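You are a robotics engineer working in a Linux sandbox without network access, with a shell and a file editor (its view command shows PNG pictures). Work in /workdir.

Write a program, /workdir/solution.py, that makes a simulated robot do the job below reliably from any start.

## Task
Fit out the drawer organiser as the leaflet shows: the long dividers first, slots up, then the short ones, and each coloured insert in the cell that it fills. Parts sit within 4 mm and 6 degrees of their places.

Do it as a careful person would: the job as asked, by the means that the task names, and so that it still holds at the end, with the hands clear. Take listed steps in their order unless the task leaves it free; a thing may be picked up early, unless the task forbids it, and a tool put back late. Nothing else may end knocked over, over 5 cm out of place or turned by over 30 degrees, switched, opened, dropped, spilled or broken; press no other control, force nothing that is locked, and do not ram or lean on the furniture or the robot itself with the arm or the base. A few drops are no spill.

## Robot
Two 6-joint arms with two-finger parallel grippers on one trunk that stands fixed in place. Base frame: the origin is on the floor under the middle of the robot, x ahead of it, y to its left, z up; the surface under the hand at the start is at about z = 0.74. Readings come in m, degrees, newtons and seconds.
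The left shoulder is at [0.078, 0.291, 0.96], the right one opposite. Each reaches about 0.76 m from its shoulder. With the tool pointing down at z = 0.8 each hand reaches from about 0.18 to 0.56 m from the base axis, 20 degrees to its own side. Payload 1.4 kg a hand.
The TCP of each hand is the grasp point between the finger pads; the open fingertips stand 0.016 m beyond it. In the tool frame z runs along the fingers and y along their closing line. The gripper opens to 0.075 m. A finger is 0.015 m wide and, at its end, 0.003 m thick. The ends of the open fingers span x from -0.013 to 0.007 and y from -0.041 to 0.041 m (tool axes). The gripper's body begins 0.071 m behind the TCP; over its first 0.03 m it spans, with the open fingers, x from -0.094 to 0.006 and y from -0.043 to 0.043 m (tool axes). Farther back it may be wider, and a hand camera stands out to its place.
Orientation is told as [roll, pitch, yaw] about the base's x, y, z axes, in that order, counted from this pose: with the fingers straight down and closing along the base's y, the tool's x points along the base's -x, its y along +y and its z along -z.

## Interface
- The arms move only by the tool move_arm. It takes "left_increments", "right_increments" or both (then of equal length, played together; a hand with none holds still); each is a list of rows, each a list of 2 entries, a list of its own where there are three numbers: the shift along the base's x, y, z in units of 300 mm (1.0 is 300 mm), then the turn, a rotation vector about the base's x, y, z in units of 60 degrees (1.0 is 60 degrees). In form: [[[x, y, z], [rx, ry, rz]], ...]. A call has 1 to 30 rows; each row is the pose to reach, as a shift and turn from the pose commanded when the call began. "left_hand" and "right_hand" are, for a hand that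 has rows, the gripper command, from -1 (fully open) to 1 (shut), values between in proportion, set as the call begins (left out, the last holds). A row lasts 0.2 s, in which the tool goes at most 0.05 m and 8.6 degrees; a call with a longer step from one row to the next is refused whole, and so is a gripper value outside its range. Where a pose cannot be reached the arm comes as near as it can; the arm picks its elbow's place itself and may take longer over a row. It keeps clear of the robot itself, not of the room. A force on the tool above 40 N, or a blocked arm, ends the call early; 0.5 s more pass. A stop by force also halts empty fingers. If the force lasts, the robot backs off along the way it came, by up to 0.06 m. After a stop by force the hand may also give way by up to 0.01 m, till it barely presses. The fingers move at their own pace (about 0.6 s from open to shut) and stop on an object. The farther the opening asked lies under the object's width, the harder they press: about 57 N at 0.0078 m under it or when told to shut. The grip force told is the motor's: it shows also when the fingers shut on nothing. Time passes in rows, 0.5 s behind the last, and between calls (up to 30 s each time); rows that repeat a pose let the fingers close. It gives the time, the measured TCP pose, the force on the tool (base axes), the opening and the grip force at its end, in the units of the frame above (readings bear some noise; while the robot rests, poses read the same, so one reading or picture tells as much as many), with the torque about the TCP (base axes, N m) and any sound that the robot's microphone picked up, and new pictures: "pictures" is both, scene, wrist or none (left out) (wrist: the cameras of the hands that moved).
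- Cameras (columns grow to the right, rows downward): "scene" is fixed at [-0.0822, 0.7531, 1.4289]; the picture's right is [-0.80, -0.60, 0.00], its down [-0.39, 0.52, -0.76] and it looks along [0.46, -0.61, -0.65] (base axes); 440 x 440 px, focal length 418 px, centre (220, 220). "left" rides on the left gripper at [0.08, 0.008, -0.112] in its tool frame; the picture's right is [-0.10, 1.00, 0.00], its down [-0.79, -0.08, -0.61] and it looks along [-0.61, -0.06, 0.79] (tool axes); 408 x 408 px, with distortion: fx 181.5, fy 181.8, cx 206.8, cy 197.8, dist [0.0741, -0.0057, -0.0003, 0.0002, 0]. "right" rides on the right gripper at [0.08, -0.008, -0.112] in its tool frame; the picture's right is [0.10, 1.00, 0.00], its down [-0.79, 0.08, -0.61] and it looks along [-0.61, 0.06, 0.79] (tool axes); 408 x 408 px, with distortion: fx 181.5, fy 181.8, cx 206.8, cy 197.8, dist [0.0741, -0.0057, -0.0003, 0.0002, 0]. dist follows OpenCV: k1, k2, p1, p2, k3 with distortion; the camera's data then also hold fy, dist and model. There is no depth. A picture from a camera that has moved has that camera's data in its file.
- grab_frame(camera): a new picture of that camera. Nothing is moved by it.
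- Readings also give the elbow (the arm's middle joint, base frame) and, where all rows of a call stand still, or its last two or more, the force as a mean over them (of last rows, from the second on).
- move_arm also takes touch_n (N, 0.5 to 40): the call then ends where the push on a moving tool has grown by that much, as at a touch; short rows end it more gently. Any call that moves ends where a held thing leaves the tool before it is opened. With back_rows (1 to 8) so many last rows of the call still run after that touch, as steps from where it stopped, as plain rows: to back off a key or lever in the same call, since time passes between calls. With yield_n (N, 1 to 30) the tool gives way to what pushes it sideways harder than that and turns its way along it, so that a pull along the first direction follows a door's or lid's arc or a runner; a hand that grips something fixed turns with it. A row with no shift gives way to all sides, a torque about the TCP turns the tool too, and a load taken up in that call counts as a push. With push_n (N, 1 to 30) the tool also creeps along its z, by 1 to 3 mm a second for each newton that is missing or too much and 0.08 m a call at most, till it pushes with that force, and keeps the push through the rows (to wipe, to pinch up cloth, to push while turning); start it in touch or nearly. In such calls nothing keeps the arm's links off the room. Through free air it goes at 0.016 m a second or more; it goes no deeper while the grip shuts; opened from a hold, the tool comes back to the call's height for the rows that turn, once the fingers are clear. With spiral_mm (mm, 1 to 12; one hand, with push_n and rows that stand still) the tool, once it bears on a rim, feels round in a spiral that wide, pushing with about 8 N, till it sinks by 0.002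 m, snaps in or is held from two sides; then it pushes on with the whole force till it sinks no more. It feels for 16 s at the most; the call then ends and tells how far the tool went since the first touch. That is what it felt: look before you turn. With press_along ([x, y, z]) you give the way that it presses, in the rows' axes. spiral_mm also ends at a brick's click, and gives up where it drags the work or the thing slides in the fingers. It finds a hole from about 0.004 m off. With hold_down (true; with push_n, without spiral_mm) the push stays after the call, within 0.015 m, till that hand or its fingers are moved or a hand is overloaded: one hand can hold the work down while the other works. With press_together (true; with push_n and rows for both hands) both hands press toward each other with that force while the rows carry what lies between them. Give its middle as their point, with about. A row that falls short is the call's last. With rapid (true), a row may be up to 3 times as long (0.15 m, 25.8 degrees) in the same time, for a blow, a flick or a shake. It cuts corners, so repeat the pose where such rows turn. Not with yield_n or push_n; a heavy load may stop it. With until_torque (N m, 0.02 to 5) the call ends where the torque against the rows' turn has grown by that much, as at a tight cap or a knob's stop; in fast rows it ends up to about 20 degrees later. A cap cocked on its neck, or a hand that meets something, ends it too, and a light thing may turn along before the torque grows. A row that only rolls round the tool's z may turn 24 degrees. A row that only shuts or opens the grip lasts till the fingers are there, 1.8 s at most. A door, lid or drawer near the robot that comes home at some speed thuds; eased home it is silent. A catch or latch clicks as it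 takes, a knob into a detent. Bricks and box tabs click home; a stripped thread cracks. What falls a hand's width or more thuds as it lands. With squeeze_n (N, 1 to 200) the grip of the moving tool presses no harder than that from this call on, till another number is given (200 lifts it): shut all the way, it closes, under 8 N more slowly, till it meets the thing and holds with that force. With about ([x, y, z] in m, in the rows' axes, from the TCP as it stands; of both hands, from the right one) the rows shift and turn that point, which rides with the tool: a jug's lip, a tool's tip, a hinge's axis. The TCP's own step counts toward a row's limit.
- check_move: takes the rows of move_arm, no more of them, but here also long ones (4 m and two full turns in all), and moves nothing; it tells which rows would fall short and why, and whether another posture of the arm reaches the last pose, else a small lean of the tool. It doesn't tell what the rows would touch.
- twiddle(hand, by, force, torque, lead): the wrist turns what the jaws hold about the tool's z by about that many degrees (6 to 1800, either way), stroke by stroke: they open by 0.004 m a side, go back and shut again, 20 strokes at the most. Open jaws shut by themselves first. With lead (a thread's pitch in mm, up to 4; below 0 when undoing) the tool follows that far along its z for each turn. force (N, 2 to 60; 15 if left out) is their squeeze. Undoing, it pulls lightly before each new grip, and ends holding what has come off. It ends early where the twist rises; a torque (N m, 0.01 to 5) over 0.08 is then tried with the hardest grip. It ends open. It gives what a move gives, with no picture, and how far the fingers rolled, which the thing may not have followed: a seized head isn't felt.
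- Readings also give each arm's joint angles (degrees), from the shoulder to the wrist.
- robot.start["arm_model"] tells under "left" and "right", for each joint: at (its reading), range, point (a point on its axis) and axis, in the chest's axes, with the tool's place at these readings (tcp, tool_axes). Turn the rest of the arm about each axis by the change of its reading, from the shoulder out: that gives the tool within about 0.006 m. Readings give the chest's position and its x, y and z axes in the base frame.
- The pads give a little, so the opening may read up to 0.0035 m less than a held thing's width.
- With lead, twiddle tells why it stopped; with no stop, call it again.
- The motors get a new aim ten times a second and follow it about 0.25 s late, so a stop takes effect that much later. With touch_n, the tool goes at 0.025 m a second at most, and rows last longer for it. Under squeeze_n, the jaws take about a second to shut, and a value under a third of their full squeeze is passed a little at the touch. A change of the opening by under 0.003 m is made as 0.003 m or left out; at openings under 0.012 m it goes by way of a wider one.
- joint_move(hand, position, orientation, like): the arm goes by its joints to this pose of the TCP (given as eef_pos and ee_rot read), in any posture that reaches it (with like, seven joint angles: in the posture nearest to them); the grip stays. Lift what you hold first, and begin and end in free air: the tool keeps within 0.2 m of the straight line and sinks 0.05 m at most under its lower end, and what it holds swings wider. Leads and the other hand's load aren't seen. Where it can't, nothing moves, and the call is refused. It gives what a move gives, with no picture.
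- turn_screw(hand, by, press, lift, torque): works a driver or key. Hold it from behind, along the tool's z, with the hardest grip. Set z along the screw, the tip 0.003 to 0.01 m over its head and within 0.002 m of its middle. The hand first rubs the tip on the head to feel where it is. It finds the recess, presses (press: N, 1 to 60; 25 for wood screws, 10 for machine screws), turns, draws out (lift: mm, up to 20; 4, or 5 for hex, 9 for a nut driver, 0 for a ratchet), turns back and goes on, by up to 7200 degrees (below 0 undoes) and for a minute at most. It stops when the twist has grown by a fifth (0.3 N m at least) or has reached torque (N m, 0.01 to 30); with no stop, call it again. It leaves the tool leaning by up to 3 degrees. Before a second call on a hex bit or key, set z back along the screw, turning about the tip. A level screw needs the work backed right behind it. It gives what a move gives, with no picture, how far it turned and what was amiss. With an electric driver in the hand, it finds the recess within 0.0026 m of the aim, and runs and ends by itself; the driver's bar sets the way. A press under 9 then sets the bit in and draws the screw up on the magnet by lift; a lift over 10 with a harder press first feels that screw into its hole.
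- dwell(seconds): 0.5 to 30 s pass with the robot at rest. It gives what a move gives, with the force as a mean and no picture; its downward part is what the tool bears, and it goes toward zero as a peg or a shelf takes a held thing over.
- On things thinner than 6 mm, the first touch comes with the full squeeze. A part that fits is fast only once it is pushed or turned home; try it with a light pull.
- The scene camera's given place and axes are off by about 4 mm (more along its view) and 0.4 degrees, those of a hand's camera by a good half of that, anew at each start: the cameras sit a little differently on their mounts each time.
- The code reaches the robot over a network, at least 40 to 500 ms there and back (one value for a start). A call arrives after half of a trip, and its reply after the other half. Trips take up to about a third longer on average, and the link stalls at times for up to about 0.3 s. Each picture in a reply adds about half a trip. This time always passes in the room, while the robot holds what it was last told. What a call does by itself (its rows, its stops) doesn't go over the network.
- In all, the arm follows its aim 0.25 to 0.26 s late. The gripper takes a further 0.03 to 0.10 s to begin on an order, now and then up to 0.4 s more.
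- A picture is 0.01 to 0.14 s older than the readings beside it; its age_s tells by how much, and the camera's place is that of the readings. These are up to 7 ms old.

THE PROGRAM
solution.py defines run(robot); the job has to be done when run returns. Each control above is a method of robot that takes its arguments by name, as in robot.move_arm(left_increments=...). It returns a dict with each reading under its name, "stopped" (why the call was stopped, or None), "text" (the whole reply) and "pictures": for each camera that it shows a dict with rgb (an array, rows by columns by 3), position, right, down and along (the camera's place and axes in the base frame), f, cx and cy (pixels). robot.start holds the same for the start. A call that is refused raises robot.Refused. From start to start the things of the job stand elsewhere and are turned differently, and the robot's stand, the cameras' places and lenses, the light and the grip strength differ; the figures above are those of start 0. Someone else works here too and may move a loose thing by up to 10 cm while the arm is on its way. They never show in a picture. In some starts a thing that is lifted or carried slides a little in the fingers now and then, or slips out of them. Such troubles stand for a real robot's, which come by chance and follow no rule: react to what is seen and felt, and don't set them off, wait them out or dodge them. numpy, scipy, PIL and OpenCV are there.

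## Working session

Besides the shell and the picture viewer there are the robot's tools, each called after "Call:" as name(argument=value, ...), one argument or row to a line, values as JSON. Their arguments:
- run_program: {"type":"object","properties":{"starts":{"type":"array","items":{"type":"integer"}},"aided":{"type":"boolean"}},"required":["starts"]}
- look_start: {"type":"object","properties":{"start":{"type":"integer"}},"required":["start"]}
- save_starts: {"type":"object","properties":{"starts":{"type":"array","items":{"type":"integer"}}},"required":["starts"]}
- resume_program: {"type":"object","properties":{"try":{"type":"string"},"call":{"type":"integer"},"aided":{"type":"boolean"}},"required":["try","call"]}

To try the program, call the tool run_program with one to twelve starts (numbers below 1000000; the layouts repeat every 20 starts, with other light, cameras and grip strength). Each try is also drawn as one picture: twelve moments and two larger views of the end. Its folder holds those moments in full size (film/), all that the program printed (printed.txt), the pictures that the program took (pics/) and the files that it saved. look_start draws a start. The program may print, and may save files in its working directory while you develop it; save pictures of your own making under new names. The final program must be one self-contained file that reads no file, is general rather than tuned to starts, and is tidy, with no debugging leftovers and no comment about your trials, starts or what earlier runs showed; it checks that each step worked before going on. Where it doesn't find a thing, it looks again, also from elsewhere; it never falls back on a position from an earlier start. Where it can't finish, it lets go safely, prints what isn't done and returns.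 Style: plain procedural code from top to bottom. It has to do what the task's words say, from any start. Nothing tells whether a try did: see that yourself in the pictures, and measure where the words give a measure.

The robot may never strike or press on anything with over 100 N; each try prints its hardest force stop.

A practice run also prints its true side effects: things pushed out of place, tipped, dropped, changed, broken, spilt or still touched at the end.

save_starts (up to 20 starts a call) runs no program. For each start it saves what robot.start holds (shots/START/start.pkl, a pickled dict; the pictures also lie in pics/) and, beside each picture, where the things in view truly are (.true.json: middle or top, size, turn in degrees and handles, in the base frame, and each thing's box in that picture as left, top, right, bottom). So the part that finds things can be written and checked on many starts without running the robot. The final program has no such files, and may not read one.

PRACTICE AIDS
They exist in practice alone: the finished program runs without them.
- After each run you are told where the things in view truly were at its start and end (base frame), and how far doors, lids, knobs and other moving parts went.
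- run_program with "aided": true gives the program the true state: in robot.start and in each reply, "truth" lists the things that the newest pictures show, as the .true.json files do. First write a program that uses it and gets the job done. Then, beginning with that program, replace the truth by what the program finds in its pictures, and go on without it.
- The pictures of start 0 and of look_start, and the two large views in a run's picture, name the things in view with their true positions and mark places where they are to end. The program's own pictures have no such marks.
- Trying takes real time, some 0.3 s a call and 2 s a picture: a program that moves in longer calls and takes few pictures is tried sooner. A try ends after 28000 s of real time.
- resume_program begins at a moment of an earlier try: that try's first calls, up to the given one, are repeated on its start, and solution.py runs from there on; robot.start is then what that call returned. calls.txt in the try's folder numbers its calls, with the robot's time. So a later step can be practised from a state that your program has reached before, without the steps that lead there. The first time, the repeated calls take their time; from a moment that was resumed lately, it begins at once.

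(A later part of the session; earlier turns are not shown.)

```bash
cd /workdir && cat src/e_body.py src/f_motion.py
```

```text
# ---------------------------------------------------------------- keeping clear

# Balls (x, y, z, radius in mm) that cover a finger, the rest of the hand, and the links behind it.
FINGER_BALLS = np.array([(-8, 2, 11, 5), (2, 2, 11, 5), (-12, 3, -2, 7), (0, 3, -2, 7), (-22, 6, -20, 10), (-4, 6, -20, 10),
                         (-33, 9, -38, 12), (-7, 9, -38, 12), (-47, 13, -56, 15), (-9, 13, -56, 15),
                         (-82, 11, -76, 15)]) / 1000
HAND_BALLS = np.array([(x, y, -88, 22) for x in (-76, -44, -12) for y in (-28, 28)]
                      + [(-44, 0, -120, 38), (-44, 0, -165, 45), (10, 0, -130, 14), (35, 0, -128, 12), (58, 0, -126, 12),
                         (86, 0, -122, 27)]) / 1000
LINK_BALLS = {1: np.array([(0, 0, z, 52) for z in (0, 90, 175)]) / 1000,
              2: np.array([(0, 0, 0, 55), (45, 0, 50, 52), (105, 0, 60, 42), (160, 0, 60, 40), (205, 0, 60, 40),
                           (245, 0, 60, 48)]) / 1000,
              3: np.array([(35, 0, -30, 38), (55, 0, -74, 42)]) / 1000}
HAND_RADII = np.r_[FINGER_BALLS[:, 3], FINGER_BALLS[:, 3], HAND_BALLS[:, 3]]
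HAND = slice(0, len(HAND_RADII))
UPPER = slice(HAND.stop, HAND.stop + len(LINK_BALLS[1]))
LINKS = slice(HAND.stop + 1, None)
READY = 0.026


def hand_balls(tools, openings):
    """Centres and radii for a hand at these tool poses."""
    finger = FINGER_BALLS[:, :3] + np.multiply.outer(openings, [0, 0.5, 0])[..., None, :]
    body = np.broadcast_to(HAND_BALLS[:, :3], finger.shape[:-2] + (len(HAND_BALLS), 3))
    return carry(tools, np.concatenate([finger, finger * [1, -1, 1], body], -2)), HAND_RADII


def arm_balls(w, hand, q, openings, truly=True):
    """Centres and radii for an arm whose motors stand at q, truly or as the robot reckons."""
    errors = w.mean[w.arms[hand].slot] * truly
    frames = [foot_error(hand, errors) @ frame for frame in links(hand, q + joint_errors(hand, q, errors))]
    sets = [hand_balls(frames[6], openings)] + [(carry(frames[k], balls[:, :3]), balls[:, 3]) for k, balls in LINK_BALLS.items()]
    return np.concatenate([centres for centres, _ in sets], -2), np.concatenate([radii for _, radii in sets])


def standing_balls(w, hand):
    return arm_balls(w, hand, w.arms[hand].q, w.arms[hand].opening)


def some(balls, which):
    return balls[0][..., which, :], balls[1][which]


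def ball_gap(first, second):
    """The narrowest gap between two sets of balls."""
    (a, a_radii), (b, b_radii) = first, second
    squares = (a * a).sum(-1)[..., :, None] + (b * b).sum(-1)[..., None, :] - 2 * a @ np.swapaxes(b, -1, -2)
    return (np.sqrt(np.maximum(squares, 0)) - a_radii[:, None] - b_radii).min((-1, -2))


def box_gap(balls, solids):
    """The narrowest gap between balls and solids, each a pose with boxes; no more than 0.05 m is told."""
    centres, radii = balls[0], np.broadcast_to(balls[1], balls[0].shape[:-1])
    gaps = np.full(radii.shape, 0.05)
    for pose, boxes in solids:
        local = (centres - pose[:3, 3]) @ pose[:3, :3]
        near = (np.maximum(boxes[:, 0].min(0) - local, local - boxes[:, 1].max(0)).max(-1) < radii + gaps)
        beyond = np.maximum(boxes[:, 0] - local[near][:, None], local[near][:, None] - boxes[:, 1])
        distance = length(np.maximum(beyond, 0)) + np.minimum(beyond.max(-1), 0)
        gaps[near] = np.minimum(gaps[near], distance.min(-1) - radii[near])
    return gaps.min(-1)


def arm_gap(balls, solids):
    """How near an arm comes to these solids or to itself."""
    return np.min([box_gap(some(balls, HAND), solids), box_gap(some(balls, LINKS), solids),
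                   ball_gap(some(balls, HAND), some(balls, UPPER))], 0)


def things_about(w, but=()):
    """Every thing that has been found, as a solid."""
    return [(pose_of(w, thing), thing.shape.hull) for thing in w.things
            if is_found(thing) and not any(thing is other for other in but)]


def surroundings(w, but=()):
    return w.furniture + things_about(w, but)


def part_balls(part, poses):
    return carry(poses, part.shape.skin), np.full(len(part.shape.skin), 0.003)


def clearance(w, hand, q):
    """How near an arm, with what it holds, comes to anything when its motors stand at q."""
    arm, load = w.arms[hand], children(w, hand)
    own, solids, other_arm = arm_balls(w, hand, q, arm.opening), surroundings(w, but=load), standing_balls(w, OTHER[hand])
    gaps = [arm_gap(own, solids), ball_gap(own, other_arm), arm_gap(arm_balls(w, hand, q, arm.opening, truly=False), TRUNK)]
    for part in load:
        balls = part_balls(part, true_pose(hand, q, w.mean[arm.slot]) @ within(w, part, hand))
        gaps += [box_gap(balls, solids), ball_gap(balls, other_arm), ball_gap(balls, some(own, UPPER))]
    return np.min(gaps, 0)


def find_path(w, hand, goal, margin=0.025):
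    """Joint angles to pass on a clear way to the goal, or None."""
    start = w.arms[hand].q
    at_ends = np.minimum(clearance(w, hand, np.array([start, goal])) - 0.002, margin)

    def is_clear(a, b):
        steps = np.linspace(a, b, 2 + int(np.abs(b - a).max() / 2.5))
        from_ends = np.abs(steps[:, None] - [start, goal]).max(-1)
        needed = np.minimum(margin, (at_ends + 0.0006 * np.maximum(from_ends - 4, 0)).min(1))
        return (clearance(w, hand, steps) >= needed).all()

    if is_clear(start, goal):
        return [goal]
    vias = np.vstack([start + w.random.uniform(0, 1, (300, 1)) * (goal - start) + w.random.normal(0, scale, (300, 6))
                      for scale in (8, 16, 32)] + [HOME + w.random.normal(0, 15, (100, 6))])
    vias = vias[room_in_joints(vias) > 5]
    vias = vias[clearance(w, hand, vias) > margin]
    vias = vias[np.argsort(length(vias - start) + length(vias - goal))]
    from_start, to_goal = [], []
    for via in np.vstack([vias[:30], vias[30::6]]):
        if is_clear(start, via):
            from_start.append(via)
            if is_clear(via, goal):
                return [via, goal]
        elif is_clear(via, goal):
            to_goal.append(via)
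    pairs = sorted(((a, b) for a in from_start[:12] for b in to_goal[:12]), key=lambda pair: length(pair[0] - pair[1]))
    return next(([a, b, goal] for a, b in pairs if is_clear(a, b)), None)


# ---------------------------------------------------------------- moving

TIPS = np.array([(0, 0, 0.016), (0.02, 0, 0), (-0.02, 0, 0)])


def note(w, reply, mover):
    """Take in a reply's readings; the noise on those of an arm that stood still is left out."""
    for hand in HANDS:
        arm, pose = w.arms[hand], reading_pose(reply, hand)
        arm.opening = reply[hand + "_opening"]
        change = to_twist(invert(tool_pose(hand, arm.q)) @ pose)
        if hand == mover or length(change[:3]) > 0.002 or length(change[3:]) > np.radians(0.5):
            note_joints(w, hand, joints_of(reply, hand))


def strides(hand, aims):
    """How many full rows each step along these joint angles is worth."""
    poses = tool_pose(hand, aims)
    steps = to_twist(invert(poses[:-1]) @ poses[1:])
    return 1e-9 + np.maximum.reduce([length(steps[:, :3]) / 0.04, np.degrees(length(steps[:, 3:])) / 7,
                                     np.abs(np.diff(aims, axis=0)).max(1) / 8])


def in_rows(hand, aims, pace):
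    """Cut a path of joint angles into rows that begin and end gently."""
    fine = np.vstack([np.linspace(a, b, 40) for a, b in zip(aims, aims[1:])])
    gone = np.r_[0, np.cumsum(strides(hand, fine))] / pace
    count = int(np.ceil(gone[-1] + min(1.5, 2 * gone[-1])))
    speeds = np.minimum(1, 0.4 * np.minimum(np.arange(count) + 1.5, count - np.arange(count)))
    marks = gone[-1] * np.cumsum(speeds) / speeds.sum()
    return np.stack([np.interp(marks, gone, joint) for joint in fine.T], -1)


def is_tight(w, hand, aims):
    """Whether the robot may find these joint angles too near their ends, its trunk or the other arm."""
    other = w.arms[OTHER[hand]]
    own, other_arm = arm_balls(w, hand, aims, READY, truly=False), arm_balls(w, OTHER[hand], other.aim, READY, truly=False)
    return room_in_joints(aims).min() < 3 or min(arm_gap(own, TRUNK).min(), ball_gap(own, other_arm).min()) < 0.015


def play(w, hand, aims, **options):
    """Command these joint angles row by row; returns why the robot cut the move short, if it did."""
    arm = w.arms[hand]
    aims = np.vstack([arm.aim, np.clip(aims, LOWEST + 0.7, HIGHEST - 0.7)])
    counts = np.ceil(strides(hand, aims) / 1.15).astype(int)
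    aims = np.vstack([np.linspace(a, b, count + 1)[1:] for a, b, count in zip(aims, aims[1:], counts)])
    for first in range(0, len(aims), 22):
        before, poses = tool_pose(hand, arm.aim), tool_pose(hand, aims[first:first + 22])
        shifts = (poses[:, :3, 3] - before[:3, 3]) / 0.3
        turns = np.degrees(to_twist(poses @ invert(before))[:, 3:]) / 60
        rows = {hand + "_increments": np.stack([shifts, turns], 1).tolist()}
        if is_tight(w, hand, aims[first:first + 22]) and "fall short" in w.robot.check_move(**rows)["text"]:
            return "out of reach"
        reply = w.robot.move_arm(**rows, **options)
        stop = reply["stopped"] or ("out of reach" if "out of reach" in reply["text"] else None)
        arm.aim = joints_of(reply, hand) if stop else aims[first:first + 22][-1]
        note(w, reply, hand)
        if stop:
            return stop
    return None


def follow(w, hand, path, pace=1.0):
    """Take the joints along a path; each joint's command leads it by as much as friction holds it back."""
    arm = w.arms[hand]
    at = arm.q + arm.slack
    rows = in_rows(hand, [at, *path], pace)
    away = np.abs(rows - at) > STILL
    way = np.sign(rows - at)[away.argmax(0), range(6)] * away.any(0)
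    idle, aims = np.clip(arm.aim - at, *arm.leads), []
    for row in [at] * 2 * (pace < 1) + list(rows):
        way = np.where(np.abs(row - at) > STILL, np.sign(row - at), way)
        at = np.where(np.sign(row - at) == way, row, at)
        aims.append(at + np.select([way < 0, way > 0], arm.leads, idle))
    stop = play(w, hand, np.array(aims))
    if stop:
        if "left the tool" not in stop:
            shun(w, hand, path[-1])
        raise Trouble(f"the {hand} arm was stopped: {stop}")


def shun(w, hand, q):
    """From now on, plans keep away from this posture."""
    w.arms[hand].shunned = np.vstack([w.arms[hand].shunned, q])
    w.tables.clear()


def motors(w, hand, pose):
    return motors_for(hand, pose, w.mean[w.arms[hand].slot])


def travel(w, hand, goal):
    """Go to these joint angles by a clear way; the other arm makes room if it has to."""
    if room_in_joints(goal) < 0:
        raise Trouble(f"the {hand} arm cannot reach")
    crowded = ball_gap(arm_balls(w, hand, goal, READY), standing_balls(w, OTHER[hand])) < 0.06
    path = find_path(w, hand, goal)
    if (crowded or path is None or clearance(w, hand, goal) < 0) and not children(w, OTHER[hand]):
        follow(w, OTHER[hand], find_path(w, OTHER[hand], HOME) or [w.arms[OTHER[hand]].q])
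        path = find_path(w, hand, goal)
    if path is None:
        raise Trouble(f"no clear way for the {hand} arm")
    follow(w, hand, path)


def glide(w, hand, *poses, pace=0.5):
    """Take the tool straight to one pose after the other."""
    path = np.vstack([motors(w, hand, a @ from_twist(np.linspace(0, 1, 7)[1:, None] * to_twist(invert(a) @ b)))
                      for a, b in zip([pose_of(w, hand), *poses], poses)])
    if room_in_joints(path).min() < -2:
        raise Trouble(f"the {hand} arm cannot reach")
    follow(w, hand, path, pace)


def nudge(w, hand, pose, pace=0.1):
    """Glide through free air, and learn from the miss how far each joint's command has to lead."""
    arm, goal = w.arms[hand], motors(w, hand, pose)
    step = goal - arm.q - arm.slack
    glide(w, hand, pose, pace=pace)
    arm.leads += 0.5 * (goal - arm.q - arm.slack) * [step < -STILL, step > STILL]
    arm.leads = np.sort(np.clip(arm.leads, LEADS - 1, LEADS + 1), 0)


def settle(w, hand, pose, tolerance, tries):
    """Nudge the tool till its fingertips are where this pose puts them."""
    for _ in range(tries):
        if tip_miss(pose_of(w, hand), pose) < tolerance:
            break
        nudge(w, hand, pose, pace=0.25)


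def tip_miss(pose, goal):
    return length(carry(pose, TIPS) - carry(goal, TIPS)).max()


def set_jaws(w, hand, opening, squeeze=200):
    """Open the jaws this wide, or shut them with 0."""
    play(w, hand, np.array([w.arms[hand].aim] * 2), squeeze_n=squeeze, **{hand + "_hand": max(-1.0, 1 - 2 * opening / 0.075)})


def relax(w, hand):
    """The arm stays where it is, but no longer pushes."""
    arm = w.arms[hand]
    play(w, hand, np.array([arm.q + arm.slack] * 2))


def go_home(w, hand):
    """Moves count from the last command, which a stop leaves in doubt: a move by the joints sets it anew."""
    travel(w, hand, HOME)
    pose, arm = tool_pose(hand, HOME), w.arms[hand]
    reply = w.robot.joint_move(hand=hand, position=pose[:3, 3].tolist(), like=np.insert(HOME, 2, 0).tolist(),
                               orientation=Rotation.from_matrix((pose @ DOWN)[:3, :3]).as_euler("xyz", degrees=True).tolist())
    arm.aim, arm.leads = HOME.astype(float), LEADS.copy()
    note(w, reply, hand)
```

```bash
cd /workdir && cat src/g_find.py src/gg_hunt.py
```

```text
# ---------------------------------------------------------------- finding things

PLAN_STEP = 0.004
PLAN = np.stack(np.meshgrid(np.arange(0.1, 0.9, PLAN_STEP), np.arange(-0.8, 0.8, PLAN_STEP), indexing="ij"), -1)


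def floor_plan(view, colour, heights):
    """Over the table: 1 where a block of this colour may stand, -1 where none can, 0 where the picture doesn't tell."""
    in_front = sum(view.colours[other] for other in INSERTS if other != colour)
    verdict, plans = view.free * np.clip(2 * view.colours[colour] - 1 + 0.8 * in_front, -1, 1), []
    for z in heights:
        seen = carry(invert(view.camera), np.dstack([PLAN, np.full(PLAN.shape[:2], z)]))
        pixels = project(view.lens, seen)
        plans.append((seen[..., 2] > 0.03) * pick_pixels(verdict, pixels))
    return np.min(plans, 0).astype(np.float32)


def guesses(view, shape, count):
    """The likeliest poses for a shape that stands on the table, by its colour alone."""
    low, high = shape.bounds
    plan = floor_plan(view, shape.colour, (TABLE + 0.008, TABLE + max(0.008, high[2] - low[2] - 0.002)))
    rim = 0.012
    reach = int((length(high[:2]) + 2 * rim) / PLAN_STEP)
    cells = np.stack(np.meshgrid(*[np.arange(-reach, reach + 1) * PLAN_STEP] * 2, indexing="ij"), -1)
    yaws = np.arange(0, 180, 3 if high[:2].max() > 0.1 else 7.5)
    scores = []
    for yaw in yaws:
        beyond = (np.abs(cells @ turn("z", yaw)[:2, :2]) - high[:2]).max(-1)
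        inside, around = ramp(-beyond, -0.002, 0.002), (beyond > 0.002) & (beyond < rim)
        kernel = inside / inside.sum() - 0.3 * around / around.sum()
        scores.append(cv2.filter2D(plan, -1, kernel.astype(np.float32), borderType=cv2.BORDER_CONSTANT))
    best, which, poses = np.max(scores, 0), np.argmax(scores, 0), []
    while len(poses) < count and best.max() > 0.45:
        cell = np.unravel_index(best.argmax(), best.shape)
        poses.append(shift(*PLAN[cell], TABLE - low[2]) @ turn("z", yaws[which[cell]]))
        best[length(PLAN - PLAN[cell]) < max(0.02, high[:2].min())] = 0
    return poses


def locate(w, view, thing):
    """Search the whole picture for a thing that stands on the table, and place it anew if it is there."""
    before, best = (thing.pose, thing.parent, w.mean.copy(), w.cov.copy()), None
    group, big = [thing] + children(w, thing), thing.name not in INSERTS
    others = things_about(w, but=group)
    anywhere = doubt_about(spread([50, 50, 0.01], [0.01, 0.01, 15]) if big else spread([50, 50, 8], [8, 8, 15]))
    for guess in guesses(view, thing.shape, 3):
        for pose in guess @ turn("z", [0, 180 if big else 90]):
            if big and thing.last is not None and pose[:3, 0] @ thing.last[:3, 0] < 0:
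                continue
            put(w, thing, pose, anywhere)
            start, cov = expect(w, view.hand, thing)
            cov = np.linalg.inv(np.linalg.inv(cov) + np.diag(spread(8, [2, 2, 3] if big else 6) ** -2))
            match = match_edges(w, view, group, start, cov) if box_gap(part_balls(thing, pose), others) > -0.005 else None
            if match and match.quality > 0.42 and (best is None or match.merit > best[0].merit):
                best = match, pose
    thing.pose, thing.parent, w.mean, w.cov = before
    if best:
        put(w, thing, best[1], anywhere)
        learn(w, view, thing, best[0])
    return best is not None


def leeway(w, thing):
    """How far a thing may have been nudged, or may have slid in the fingers."""
    if is_held(thing):
        return doubt_about(spread([6, 0.5, 8], [0.5, 5, 0.5]), invert(within(w, thing, thing.parent)))
    if thing.name in ("case", "rack"):
        return doubt_about(spread([6, 6, 0], [0, 0, 2]))
    return doubt_about(spread(4, 3))


def recognise(w, view, thing, suspect=False, but=None):
    """Learn from a thing's edges: True if it is seen about where it should be, False if not, None if it is out of view."""
    if not is_found(thing):
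        return None
    group = [thing] + [child for child in children(w, thing) if child is not but and child.name not in INSERTS]
    start, cov = expect(w, view.hand, thing)
    match = match_edges(w, view, group, start, cov)
    if match is None:
        return None
    plain = match.edges.weights.sum() > 25
    if plain and (suspect or match.quality < 0.5):
        wide = match_edges(w, view, group, start, cov + leeway(w, thing))
        if wide and wide.quality > 0.42 and wide.merit > match.merit + 2 + 0.05 * match.score:
            loosen(w, thing, leeway(w, thing))
            match = wide
    if match.quality < (0.2 if thing.parent == view.hand else 0.35):
        return False if plain else None
    learn(w, view, thing, match)
    return True


def keep_track(w, view, thing, **options):
    """Recognise a thing; one that stands on the table and is not at its place is looked for in the whole picture."""
    seen = recognise(w, view, thing, **options)
    if seen is False and thing.parent is None and lean(pose_of(w, thing)) < 25 and thing.name not in DIVIDER:
        thing.last = pose_of(w, thing)
        if locate(w, view, thing):
            thing.votes = 0
            return True
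    return seen


def check_direction(w, view, thing):
    """Inserts look much alike from all sides, the other things from both ends: keep the way that the pictures favour."""
    other_way, doubt = (turn("z", 90), leeway(w, thing)) if thing.name in INSERTS else (turn("z", 180), 0)
    start, cov = expect(w, view.hand, thing)
    kept, turned = (match_edges(w, view, [thing], pose, cov + doubt) for pose in (start, start @ other_way))
    if not (kept and turned and max(kept.quality, turned.quality) > 0.35):
        return
    thing.votes += max(kept.score, turned.score) * (kept.quality - turned.quality) / max(kept.quality, turned.quality)
    if thing.votes < -2:
        change = np.eye(len(w.mean))
        change[thing.slot, thing.slot] = np.kron(np.eye(2), other_way[:3, :3].T)
        thing.votes, thing.pose, w.mean, w.cov = -thing.votes, thing.pose @ other_way, change @ w.mean, change @ w.cov @ change.T
        loosen(w, thing, doubt)
        learn(w, view, thing, turned)


def snap(w, hand):
    w.arms[hand].visited.append(w.arms[hand].q)
    return make_view(w, hand, w.robot.grab_frame(camera=hand)["pictures"][hand])


def view_worth(w, hand, q, thing):
    """How much pictures from these joint angles would tell about a thing's pose."""
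    arm = w.arms[hand]
    chosen = w.random.permutation(len(thing.shape.points))[:70]
    points, tangents = thing.shape.points[chosen], thing.shape.tangents[chosen]
    poses = invert(true_pose(hand, q, w.mean[arm.slot]) @ arm.mount) @ pose_of(w, thing)
    seen = carry(poses, points)
    distance = length(seen)
    weights = (seen[..., 2] > 0.05) * pick_pixels(cv2.erode(free_pixels(w, hand, arm.opening), np.ones((21, 21))), project(arm.lens, seen))
    centres, radii = standing_balls(w, OTHER[hand])
    centres = carry(poses @ invert(pose_of(w, thing)), centres)
    weights *= ~hidden(seen, centres, radii) * thing.shape.weights[chosen]
    across = np.cross(seen @ poses[:, :3, :3] / distance[..., None], tangents)
    slopes = np.concatenate([across, np.cross(points, across)], -1) * spread(2, 1) / (distance[..., None] + 0.1) / 0.006
    information = np.swapaxes(slopes * weights[..., None], 1, 2) @ slopes
    return np.linalg.slogdet(np.eye(6) + information)[1] + 12 * weights.sum(1) / thing.shape.weights[chosen].sum()


def go_and_see(w, hand, things, keep_off=(), nearest=0.13):
    """Take a camera to a new place from which it sees these things well, clear of some postures of the other arm."""
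    arm, draw = w.arms[hand], lambda low, high: w.random.uniform(low, high, 6000)
    poses = turn("z", draw(-180, 180)) @ turn("y", draw(-55, 15)) @ turn("x", draw(-35, 35)) @ DOWN
    rays = np.stack([draw(-0.4, 0.4), draw(-0.7, -0.2), draw(1, 1)], -1)
    targets = carry(arm.mount, rays * (draw(nearest, 0.45) / length(rays))[:, None])
    poses[:, :3, 3] = pose_of(w, things[0])[:3, 3] - (poses[:, :3, :3] @ targets[..., None])[..., 0]
    steep = -(poses[:, :3, :3] @ (rays @ arm.mount[:3, :3].T)[..., None])[:, 2, 0] / length(rays) > (0.25 if is_held(things[0]) else 0.6)
    q = motors(w, hand, poses[steep & (poses[:, 2, 3] > TABLE + 0.1)])
    q = q[room_in_joints(q) > 8][:700]
    q = q[clearance(w, hand, q) > 0.03]
    for posture in keep_off:
        q = q[ball_gap(arm_balls(w, hand, q, arm.opening), arm_balls(w, OTHER[hand], posture, 0.03)) > 0.03]
    if len(q):
        worth = sum(view_worth(w, hand, q, thing) / (1 + 2 * i) for i, thing in enumerate(things)) - 0.01 * length(q - arm.q)
        worth -= sum(3 * np.exp(-(length(q - before) / 50) ** 2) for before in arm.visited[-5:])
        for goal in q[np.argsort(-worth)[:6]]:
            path = find_path(w, hand, goal)
            if path:
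                follow(w, hand, path)
                return snap(w, hand)
    return None


LOOKOUTS = ((0.36, 0.30, 0, -15), (0.36, 0.10, -20, -15), (0.50, 0.36, 0, -25), (0.28, 0.32, 0, -5), (0.42, 0.25, 60, -15),
            (0.34, 0.46, 20, -15), (0.42, 0.25, -70, -15), (0.42, 0.0, -50, -15), (0.30, 0.05, -70, -5), (0.45, 0.5, -30, -20))


def lookouts(w, hand):
    """Pictures from one place after another, high above the table."""
    for x, y, yaw, pitch in LOOKOUTS:
        goal = motors(w, hand, shift(x, SIDE[hand] * y, 0.975) @ turn("z", SIDE[hand] * yaw) @ turn("y", pitch) @ DOWN)
        path = find_path(w, hand, goal) if room_in_joints(goal) > 3 and clearance(w, hand, goal) > 0.02 else None
        if path:
            follow(w, hand, path)
            yield snap(w, hand)


def search(w, hands, wanted):
    """Look over the table till these things are found."""
    for hand in hands:
        if all(is_found(thing) for thing in wanted):
            return
        for view in lookouts(w, hand):
            for thing in (w.case, w.rack):
                recognise(w, view, thing)
            for thing in wanted:
                if not is_found(thing):
                    locate(w, view, thing)
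            if all(is_found(thing) for thing in wanted):
                break
        travel(w, hand, HOME)
    if not all(is_found(thing) for thing in wanted):
        raise Trouble("not found: " + ", ".join(thing.name for thing in wanted if not is_found(thing)))


def near_hand(pose):
    return "left" if pose[1, 3] > 0 else "right"


def survey(w):
    """Find every thing, and learn the arms' errors from several views of the rack and the case."""
    search(w, HANDS, [w.rack, w.case])
    rim = carry(pose_of(w, w.case), corners(w.case))
    w.furniture[3:] = [(shift(max(rim[:, 0].max() + 0.01, 0.57), rim[:, 1].mean(), TABLE) @ turn("y", 33), np.array([LEAFLET]))]
    search(w, HANDS[::-1], w.inserts)
    for hand in HANDS:
        beside = [thing for thing in [w.rack] * 3 + w.inserts if near_hand(pose_of(w, thing)) == hand]
        for target in [w.case] * 2 + beside:
            view = go_and_see(w, hand, [target]) if target.name not in INSERTS or target.votes < 10 else None
            for thing in [w.case, w.rack] + w.inserts:
                if view and keep_track(w, view, thing) and (thing is target or thing.name in INSERTS):
                    for part in children(w, thing) or [thing]:
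                        check_direction(w, view, part)
        travel(w, hand, HOME)
    w.surveyed = True


# ---------------------------------------------------------------- finding a part that has fallen

CUBE_TURNS = from_twist(np.c_[np.zeros((24, 3)), Rotation.create_group("O").as_rotvec()])
SLANTS = np.arange(8) * np.pi / 8


def clues(w, view, part):
    """Pixel by pixel: the distance to what is known, the part's colour, and edges of each slant that nothing explains."""
    lens, size = view.lens, view.free.shape
    pixels = np.dstack(np.meshgrid(np.arange(size[1]), np.arange(size[0]))).reshape(-1, 1, 2) + 0.5
    matrix = np.array([[lens["f"], 0, lens["cx"]], [0, lens["fy"], lens["cy"]], [0, 0, 1]])
    rays = np.c_[cv2.undistortPoints(pixels, matrix, np.array(lens["dist"]))[:, 0], np.ones(len(pixels))]
    rays /= length(rays)[:, None]
    known = [(thing, invert(view.camera) @ pose_of(w, thing)) for thing in w.things if is_found(thing)]
    depth = nearest_hit([(pose, thing.shape) for thing, pose in known], rays).reshape(size)
    shaded = hidden(2 * rays, carry(invert(view.camera), view.other_arm[0]), view.other_arm[1]).reshape(size)
    colour = view.colours[part.shape.colour]
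    credit = 1 if part.name in INSERTS else 0.3 * np.isinf(depth)

    explained = np.zeros((len(SLANTS), *size), np.uint8)
    for thing, pose in known:
        edges = visible_edges(w, view, [thing], pose)
        for pixel, normal in zip(project(lens, carry(pose, edges.points)), edges.normals):
            ends = np.round(pixel + np.outer((-3, 3), normal[::-1] * [1, -1])).astype(int).tolist()
            for layer in np.flatnonzero(np.abs(np.cos(SLANTS) * normal[0] + np.sin(SLANTS) * normal[1]) > 0.9):
                cv2.line(explained[layer], *ends, 1, 3)
    slopes = [cv2.Sobel(view.rgb, -1, *order) / (4 * (view.rgb.mean(2, keepdims=True) + 40)) for order in ((1, 0), (0, 1))]
    lines = []
    for slant, old in zip(SLANTS, explained):
        across, along = (length(np.cos(a) * slopes[0] + np.sin(a) * slopes[1]) for a in (slant, slant + np.pi / 2))
        strength = np.maximum(across - 2 * along, 0) ** 2
        lines.append(strength / (strength + 0.08 ** 2) * (1 - old) * cv2.dilate(colour, np.ones((5, 5))) * view.free)
    return SimpleNamespace(view=view, depth=np.where(shaded | (view.free < 1), 0, depth),
                           colour=credit * colour - (1 - colour), lines=np.array(lines, np.float32))


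def likeness(sights, part, poses, blur):
    """How well the outline of the part's box at each pose suits the clues, give or take this many pixels."""
    box = corners(part) - 0.001 * np.sign(corners(part))
    sides = [(a, b - a) for a in box for b in box if np.count_nonzero(b - a) == 1 and (b - a).sum() > 0.02]
    points, steps = np.concatenate([[(a + t * side, 0.001 * side / length(side))
                                     for t in np.linspace(0.1, 0.9, 1 + round(length(side) / 0.035))]
                                    for a, side in sides]).swapaxes(0, 1).astype(np.float32)
    total = np.zeros(len(poses))
    for clue in sights:
        wide = np.array([cv2.dilate(layer, np.ones((blur + 1, blur + 1))) for layer in clue.lines])
        worth = np.array([cv2.GaussianBlur(layer, (0, 0), blur / 2) - cv2.blur(layer, (41, 41)) for layer in wide])
        worth += 0.5 * cv2.GaussianBlur(clue.colour.astype(np.float32), (0, 0), blur / 2)
        for first in range(0, len(poses), 5000):
            at = (invert(clue.view.camera) @ poses[first:first + 5000]).astype(np.float32)
            seen = carry(at, points)
            pixels = project(clue.view.lens, seen)
            way = project(clue.view.lens, carry(at, points + steps)) - pixels
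            slant = np.round(np.arctan2(way[..., 0], -way[..., 1]) / SLANTS[1]).astype(int) % len(SLANTS)
            x, y = np.moveaxis(np.clip(np.round(pixels), 0, len(clue.depth) - 1).astype(int), -1, 0)
            total[first:first + 5000] += np.where(length(seen) < clue.depth[y, x] + 0.004, worth[slant, y, x], -0.05).mean(1)
    return total


def likely_poses(w, sights, part, centre):
    """Strew poses in which the part might lie, let the best climb, and return a few unlike ones."""
    count, half = 100000, part.shape.bounds[1]
    wobble = w.random.normal(size=(count, 3)) * w.random.choice([0, 0.1, 0.4], (count, 1))
    faces = CUBE_TURNS[np.abs(CUBE_TURNS[:, 2, :3]) @ half < 0.05]
    poses = turn("z", w.random.uniform(-180, 180, count)) @ from_twist(np.c_[0 * wobble, wobble]) @ w.random.choice(faces, count)
    poses[:, :2, 3] = centre[:2] + w.random.normal(size=(count, 2)) * w.random.choice([0.03, 0.06, 0.12], (count, 1))
    poses[:, 2, 3] = TABLE + np.abs(poses[:, 2, :3]) @ half + w.random.choice([0, 0.009, 0.009, 0.025, 0.058], count)
    stride = np.r_[np.maximum(1, half / 0.05), [1 / np.delete(half, axis).max() for axis in range(3)]]
    for blur, keep in ((8, 1500), (4, 300), (2, 60)):
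        scores = likeness(sights, part, poses, blur)
        poses = poses[np.argsort(-scores)[:keep]]
        for _ in range(6):
            draws = w.random.normal(size=(12000 // keep, keep, 6)) * (w.random.random((12000 // keep, keep, 6)) < 0.5)
            tried = np.concatenate([poses[None], poses @ from_twist(0.0008 * blur * stride * draws)])
            scores = likeness(sights, part, tried.reshape(-1, 4, 4), blur).reshape(-1, keep)
            poses = tried[scores.argmax(0), range(keep)]
    chosen = []
    for pose in poses[np.argsort(-scores.max(0))]:
        box = carry(pose, corners(part))
        if all(length(box[:, None] - carry(other, corners(part))).min(1).max() > 0.012 for other in chosen):
            chosen.append(pose)
    return chosen[:4]


def fit_views(w, views, part, pose):
    """Lay a part's edges on several pictures in turn; returns the merit, the number of good views and the pose."""
    for doubt in (doubt_about(spread(4, 5 * 0.03 / np.maximum(0.03, part.shape.bounds[1, [1, 0, 0]]))), doubt_about(spread(1, 1))):
        merit, good = 0, 0
        for view in views:
            put(w, part, pose, 0)
            match = match_edges(w, view, [part], invert(view.camera) @ pose, doubt + doubt_about(spread(0.7, 0.2)))
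            if match:
                merit, good = merit + match.merit, good + (match.quality > 0.45)
            if match and match.quality > 0.35:
                pose, doubt = view.camera @ match.pose, np.linalg.inv(np.linalg.inv(doubt) + 0.3 * match.information)
    put(w, part, None, 0)
    return merit, good, pose


def pin_down(w, sights, part, centre):
    """The pose of a part that lies anyhow near this place, or None."""
    half, solids = part.shape.bounds[1], w.furniture[:1] + things_about(w)
    alike = CUBE_TURNS[np.abs(np.abs(CUBE_TURNS[:, :3, :3]) @ half - half).max(1) < 0.006]
    fits = [fit_views(w, [clue.view for clue in sights], part, pose @ way)
            for pose in likely_poses(w, sights, part, centre) for way in alike]
    fits = [(merit, pose) for merit, good, pose in fits if good >= 2 and box_gap(part_balls(part, pose), solids) > -0.005]
    return max(fits, key=lambda fit: fit[0])[1] if fits else None


def hunt(w, part):
    """Look for a lost part around its last place, then farther and farther from it."""
    for reach in (0, 0.04, 0.1, 0.15, 0.2):
        centre, sights = np.r_[part.last[:2, 3] + w.random.normal(0, reach, 2), TABLE + 0.03], []
        near = near_hand(shift(*centre))
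        for hand in (near, near, near, OTHER[near]):
            put(w, part, shift(*centre) @ turn("z", heading(part.last)), 0)
            try:
                view = go_and_see(w, hand, [part], nearest=0.24)
            finally:
                put(w, part, None, 0)
            if view:
                for thing in (w.case, w.rack):
                    keep_track(w, view, thing)
                sights.append(clues(w, view, part))
        pose = pin_down(w, sights, part, centre) if len(sights) > 1 else None
        if pose is not None:
            put(w, part, pose, doubt_about(spread(2, 2 * 0.03 / np.maximum(0.03, part.shape.bounds[1, [1, 0, 0]]))))
            part.votes = 0
            return
    raise Trouble(f"the {part.name} part cannot be found")
```

```bash
cd /workdir && cat src/h_plan.py
```

```text
# ---------------------------------------------------------------- choosing grips

BACK_OFF = shift(z=-0.045)
LIFT = shift(z=0.078)
TILTS = (-48, -40, -32, -24, -14, 0, 14, 26)
SPARE = 0.02
HANDOVER_COST = 4
REGRIP_COST = 14
PULLS = (0, 0.03, 0.04, 0.05, 0.06, 0.08, 0.1, 0.125, 0.15)


def widths(part, grips):
    """How far the jaws stand apart in these grips: across the whole part, or across one wall."""
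    closing = grips[..., :3, 1]
    wall = INSERT["wall"] if part.name in INSERTS else CASE["outer"][0] - CASE["inner"][0]
    central = np.abs((grips[..., :3, 3] * closing).sum(-1)) < 0.012
    return np.where(central, 2 * part.shape.bounds[1][np.abs(closing).argmax(-1)], wall / 1000)


def open_for(part, grips, spare=SPARE):
    return np.minimum(widths(part, grips) + spare, 0.075)


def grips_at(part, spots, tilts):
    """Tool poses that come down each spot's z and close along its y, as far as the hand stays off the part."""
    grips = np.array([spot @ turn("z", flip) @ turn("y", tilt) @ DOWN for spot in spots for flip in (0, 180) for tilt in tilts])
    return grips[box_gap(hand_balls(grips, open_for(part, grips)), [(np.eye(4), part.shape.hull)]) > -0.001]


def stations(part, top_only):
    """Places along a divider, away from its ends and its slots."""
    slots = SHORT_PLACES if part.name == "long" else () if top_only else LONG_PLACES
    return [along / 1000 for along in range(-150, 151, 15)
            if abs(along) < DIVIDER[part.name] - 15 and all(abs(along - slot) > 12 for slot in slots)]


def usual_grips(part):
    """Tool poses in a part's frame that pinch its top edge."""
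    if part.name in INSERTS:
        half = np.array(INSERTS[part.name][0]) / 1000 - INSERT["wall"] / 2000
        spots = [turn("z", 90 * wall) @ shift(along * (half[wall % 2] - 0.014), half[1 - wall % 2], INSERT["height"] / 1000 - 0.002)
                 for wall in range(4) for along in (-1, -0.5, 0, 0.5, 1)]
    elif part.name == "case":
        half = np.add(CASE["outer"], CASE["inner"]) / 2000
        spots = [turn("z", 90 * wall) @ shift(along / 1000, half[1 - wall % 2], CASE["top"] / 1000 - 0.008)
                 for wall in range(4) for along in range(-75, 76, 15)]
    else:
        spots = [shift(along, 0, DIVIDER["height"] / 1000 - 0.016) for along in stations(part, True)]
    grips = grips_at(part, spots, TILTS)
    on_the_way = grips @ shift(z=-np.arange(0, 0.04, 0.005))[:, None]
    openings = np.broadcast_to(np.maximum(open_for(part, grips), READY), on_the_way.shape[:2])
    return grips[box_gap(hand_balls(on_the_way, openings), [(np.eye(4), part.shape.hull)]).min(0) > 0.0052]


def odd_grips(part):
    """Grips for a part that has fallen: an insert's body, a divider's very edge, or both edges of one that lies flat."""
    half = part.shape.bounds[1]
    if part.name in INSERTS:
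        spots = [turn("z", wall) @ turn("y", around) @ shift(z=out) for wall, across in ((0, half[1]), (90, half[0]))
                 for around in range(0, 360, 45) for out in (0.005, 0.022) if across < 0.034]
        return grips_at(part, spots, (-15, 0, 15))
    spots = [shift(along) @ turn("x", around) @ shift(z=out) for along in stations(part, False)
             for around, out in ((0, half[2]), (180, half[2]), (180, half[2] - 0.014), (90, 0.014), (-90, 0.014))]
    return grips_at(part, spots, (-30, -15, 0, 15))


def grip_cost(grips):
    """Grips near the middle and without much lean are the surest."""
    return (grips[..., 0, 3] ** 2 + grips[..., 1, 3] ** 2) / 0.075 ** 2 + (lean(grips @ DOWN) / 45) ** 2


def effort(w, hand, poses, solids, openings, least=0.0):
    """A cost for having the tool at each pose; endless where it can't be there."""
    q = motors(w, hand, poses)
    room, cost = room_in_joints(q), np.full(poses.shape[:-2], np.inf)
    reached = room > 2
    q, openings = q[reached], np.broadcast_to(openings, room.shape)[reached]
    gap = np.minimum(arm_gap(arm_balls(w, hand, q, openings), solids), arm_gap(arm_balls(w, hand, q, openings, truly=False), TRUNK))
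    near = np.where(gap > least - 0.003, 6 * np.exp(np.minimum(least - gap, 0.003) / 0.002), np.inf)
    shunned = np.exp(-(length(q[:, None] - w.arms[hand].shunned) / 12) ** 2).sum(1)
    cost[reached] = 3 * np.exp((6 - room[reached]) / 4) + near + 8 * shunned
    return cost


def pick_costs(w, hand, part, grips):
    poses, solids = pose_of(w, part) @ grips, surroundings(w, but=[part])
    costs = [np.max([effort(w, hand, at, solids, open_for(part, grips, spare)) for at in (poses @ BACK_OFF, poses, LIFT @ poses)], 0)
             for spare in (SPARE, SPARE / 2)]
    return np.minimum(costs[0], costs[1] + 3)


def place_costs(w, hand, part, grips, goal):
    poses = shift(z=0.005 * (part.name in INSERTS)) @ pose_of(w, w.case) @ goal @ grips
    solids, openings = surroundings(w, but=[part]), open_for(part, grips, 0.012)
    return np.max([effort(w, hand, at, solids, openings) for at in (LIFT @ poses, poses, poses @ BACK_OFF)], 0) + grip_cost(grips)


def meeting_places(w):
    """Poses in front of the robot at which a part may change hands: some about upright, the others anyhow."""
    def draw(low, high):
        return w.random.uniform(low, high, 200)
    upright = (shift(draw(0.3, 0.46), draw(-0.1, 0.1), draw(0.88, 0.95)) @ turn("z", draw(-180, 180))
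               @ turn("y", draw(-1, 1) ** 3 * 30) @ turn("x", draw(-1, 1) ** 3 * 30))
    anyhow = (shift(draw(0.34, 0.5), draw(-0.1, 0.1), draw(0.88, 1.0)) @ turn("z", draw(-180, 180))
              @ turn("y", draw(-1, 1) ** 3 * 90) @ turn("x", draw(-180, 180)))
    return np.concatenate([upright, anyhow])


def hold_costs(w, hand, part, places, grips):
    solids = w.furniture + [(shift(z=0.08), np.array([TABLE_TOP]))]
    poses, openings = places[:, None] @ grips, open_for(part, grips)
    cost = np.maximum(*(effort(w, hand, at, solids, openings, least=0.013) for at in (poses, poses @ BACK_OFF)))
    cost += (lean(places)[:, None] / 120) ** 2
    return np.where(box_gap(part_balls(part, places), solids)[:, None] > 0.015, cost, np.inf).astype(np.float32)


def pair_costs(part, first, second):
    """A cost for two hands to hold one part at once, and to come and go."""
    def gaps(a, b):
        others = hand_balls(b, open_for(part, second))
        return np.array([ball_gap(hand_balls(grip, opening), others) for grip, opening in zip(a, open_for(part, first))])
    gap = np.min([gaps(first, second), gaps(first @ BACK_OFF, second), gaps(first, second @ BACK_OFF)], 0)
    return np.where(gap > 0.008, 2 * np.exp((0.008 - gap) / 0.008), np.inf).astype(np.float32)


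def handover_table(w, part):
    if part.name not in w.tables:
        grips, places = usual_grips(part), meeting_places(w)
        w.tables[part.name] = SimpleNamespace(grips=grips, places=places, pairs=pair_costs(part, grips, grips),
                                              hold={hand: hold_costs(w, hand, part, places, grips) for hand in HANDS})
    return w.tables[part.name]


def plan_route(w, part, goal):
    """The least costs to bring a part to a goal with up to two handovers: for each hand and grip, and on taking it over."""
    table = handover_table(w, part)
    direct = {hand: place_costs(w, hand, part, table.grips, goal) for hand in HANDS}
    costs = direct
    for _ in range(2):
        takers = {hand: (table.hold[hand] + costs[hand] + 0.3 * grip_cost(table.grips) + HANDOVER_COST).astype(np.float32)
                  for hand in HANDS}
        costs = {hand: np.min([direct[hand]] + [hold + (table.pairs + taker).min(1) for hold, taker
                                                in zip(table.hold[hand], takers[OTHER[hand]]) if taker.min() < 50], 0)
                 for hand in HANDS}
    return SimpleNamespace(goal=goal, costs=costs, takers=takers)


def handover_costs(w, hand, part, grips, route):
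    """For each of these grips, each meeting place and each grip of the other hand, the cost from there on."""
    table = handover_table(w, part)
    return (hold_costs(w, hand, part, table.places, grips).T[:, :, None] + pair_costs(part, grips, table.grips)[:, None]
            + route.takers[OTHER[hand]])


def free_spots(w, part, count):
    """Upright poses on the table with room all round."""
    spots = (shift(w.random.uniform(0.28, 0.52, count), w.random.uniform(-0.55, 0.55, count), TABLE - part.shape.bounds[0, 2])
             @ turn("z", w.random.uniform(-180, 180, count)))
    return spots[box_gap(part_balls(part, spots), surroundings(w, but=[part])[1:]) > 0.025]


def spot_costs(w, hand, part, grips, spots):
    """A cost for each grip to set the part down at each spot."""
    poses, solids = spots @ grips[:, None], surroundings(w, but=[part])
    return np.max([effort(w, hand, at, solids, open_for(part, grips)[:, None]) for at in (LIFT @ poses, poses, poses @ BACK_OFF)], 0)


def plan_pick(w, part, route, regrip=True):
    """The cost, the hand and the grip for the best way to take a part up; an insert may be set down on its way."""
    ways, grips, regrip = [], handover_table(w, part).grips, regrip and part.name in INSERTS
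    for hand in HANDS:
        onward = np.minimum(route.costs[hand], REGRIP_COST + 2 * grip_cost(grips) if regrip else np.inf)
        costs = pick_costs(w, hand, part, grips) + 0.5 * grip_cost(grips) + onward
        ways.append((costs.min(), hand, grips[costs.argmin()]))
    for hand in HANDS if lean(pose_of(w, part)) > 25 or min(way[0] for way in ways) > 30 else ():
        grips = odd_grips(part)
        costs = pick_costs(w, hand, part, grips) + (grips[:, 0, 3] / 0.05) ** 2 + 4
        grips, costs = grips[np.argsort(costs)[:40]], np.sort(costs)[:40]
        onward = [place_costs(w, hand, part, grips, route.goal), handover_costs(w, hand, part, grips, route).min((1, 2))]
        if regrip:
            onward.append(REGRIP_COST + spot_costs(w, hand, part, grips, free_spots(w, part, 600)).min(1, initial=np.inf))
        costs += np.min(onward, 0)
        ways.append((costs.min(), hand, grips[costs.argmin()]))
    return min(ways, key=lambda way: way[0])


def plan_spot(w, part, route=None):
    """Where to set a held part down, if need be so that it can be taken from there along a route."""
    hand, spots = part.parent, free_spots(w, part, 2500)
    costs = spot_costs(w, hand, part, invert(within(w, part, hand))[None], spots)[0]
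    costs += length(spots[:, :3, 3] - pose_of(w, part)[:3, 3]) / 0.5
    spots, costs = spots[np.argsort(costs)[:150:5]], np.sort(costs)[:150:5]
    if route:
        held = part.pose
        for i, spot in enumerate(spots):
            part.pose, part.parent = spot, None
            costs[i] += min(100, plan_pick(w, part, route, regrip=False)[0])
        part.pose, part.parent = held, hand
    return spots[costs.argmin()] if np.isfinite(costs).any() else None


def plan_onward(w, part, route):
    """For a held part: the cost from here on, and the place and the other hand's grip if it should change hands."""
    table, giver, taker = handover_table(w, part), part.parent, OTHER[part.parent]
    held = invert(within(w, part, giver))
    direct, costs = place_costs(w, giver, part, held[None], route.goal)[0], handover_costs(w, giver, part, held[None], route)[0]
    for index in np.argsort(costs, axis=None)[:1500]:
        place, taken = np.unravel_index(index, costs.shape)
        if not costs[place, taken] < direct:
            break
        both = table.places[place] @ np.array([[held, table.grips[taken]]] * 3)
        both[1, 0], both[2, 1] = both[1, 0] @ BACK_OFF, both[2, 1] @ BACK_OFF
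        if all(ball_gap(arm_balls(w, giver, motors(w, giver, both[:, 0]), open_for(part, held), truly),
                        arm_balls(w, taker, motors(w, taker, both[:, 1]), READY, truly)).min() > 0.008 for truly in (True, False)):
            return costs[place, taken], (table.places[place], table.grips[taken])
    return direct, None


def plan_drag(w, step):
    """The cost, the hand and the grip for the best way to drag the case by this much."""
    grips, before = usual_grips(w.case), pose_of(w, w.case)
    after, riders = shift(*step) @ before, [w.case] + children(w, w.case)
    off_line = length(np.cross(grips[:, :3, 3] * [1, 1, 0] @ before[:3, :3].T, step / length(step)))
    solids = surroundings(w, but=riders) + [(after @ within(w, part, w.case), part.shape.hull) for part in riders[1:]]
    costs = np.array([pick_costs(w, hand, w.case, grips) + (off_line / 0.03) ** 2 + (lean(grips @ DOWN) / 30) ** 2
                      + sum(effort(w, hand, at, solids, READY) for at in (after @ grips, after @ grips @ BACK_OFF)) for hand in HANDS])
    hand, grip = np.unravel_index(costs.argmin(), costs.shape)
    return costs.min(), HANDS[hand], grips[grip]


def plan_pull(w, seats):
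    """How far the case has to come toward the robot for the hands to reach all these seats."""
    home, worst = w.case.pose, []
    for pull in PULLS:
        w.case.pose = shift(-pull) @ home
        worst.append(max(min(place_costs(w, hand, part, handover_table(w, part).grips, seat.goals[0]).min()
                             for hand in HANDS for part in w.kinds[seat.kind][:1]) for seat in seats))
        if worst[-1] < (2.2 if pull else 4):
            break
    w.case.pose = home
    return PULLS[np.argmin(worst)]
```

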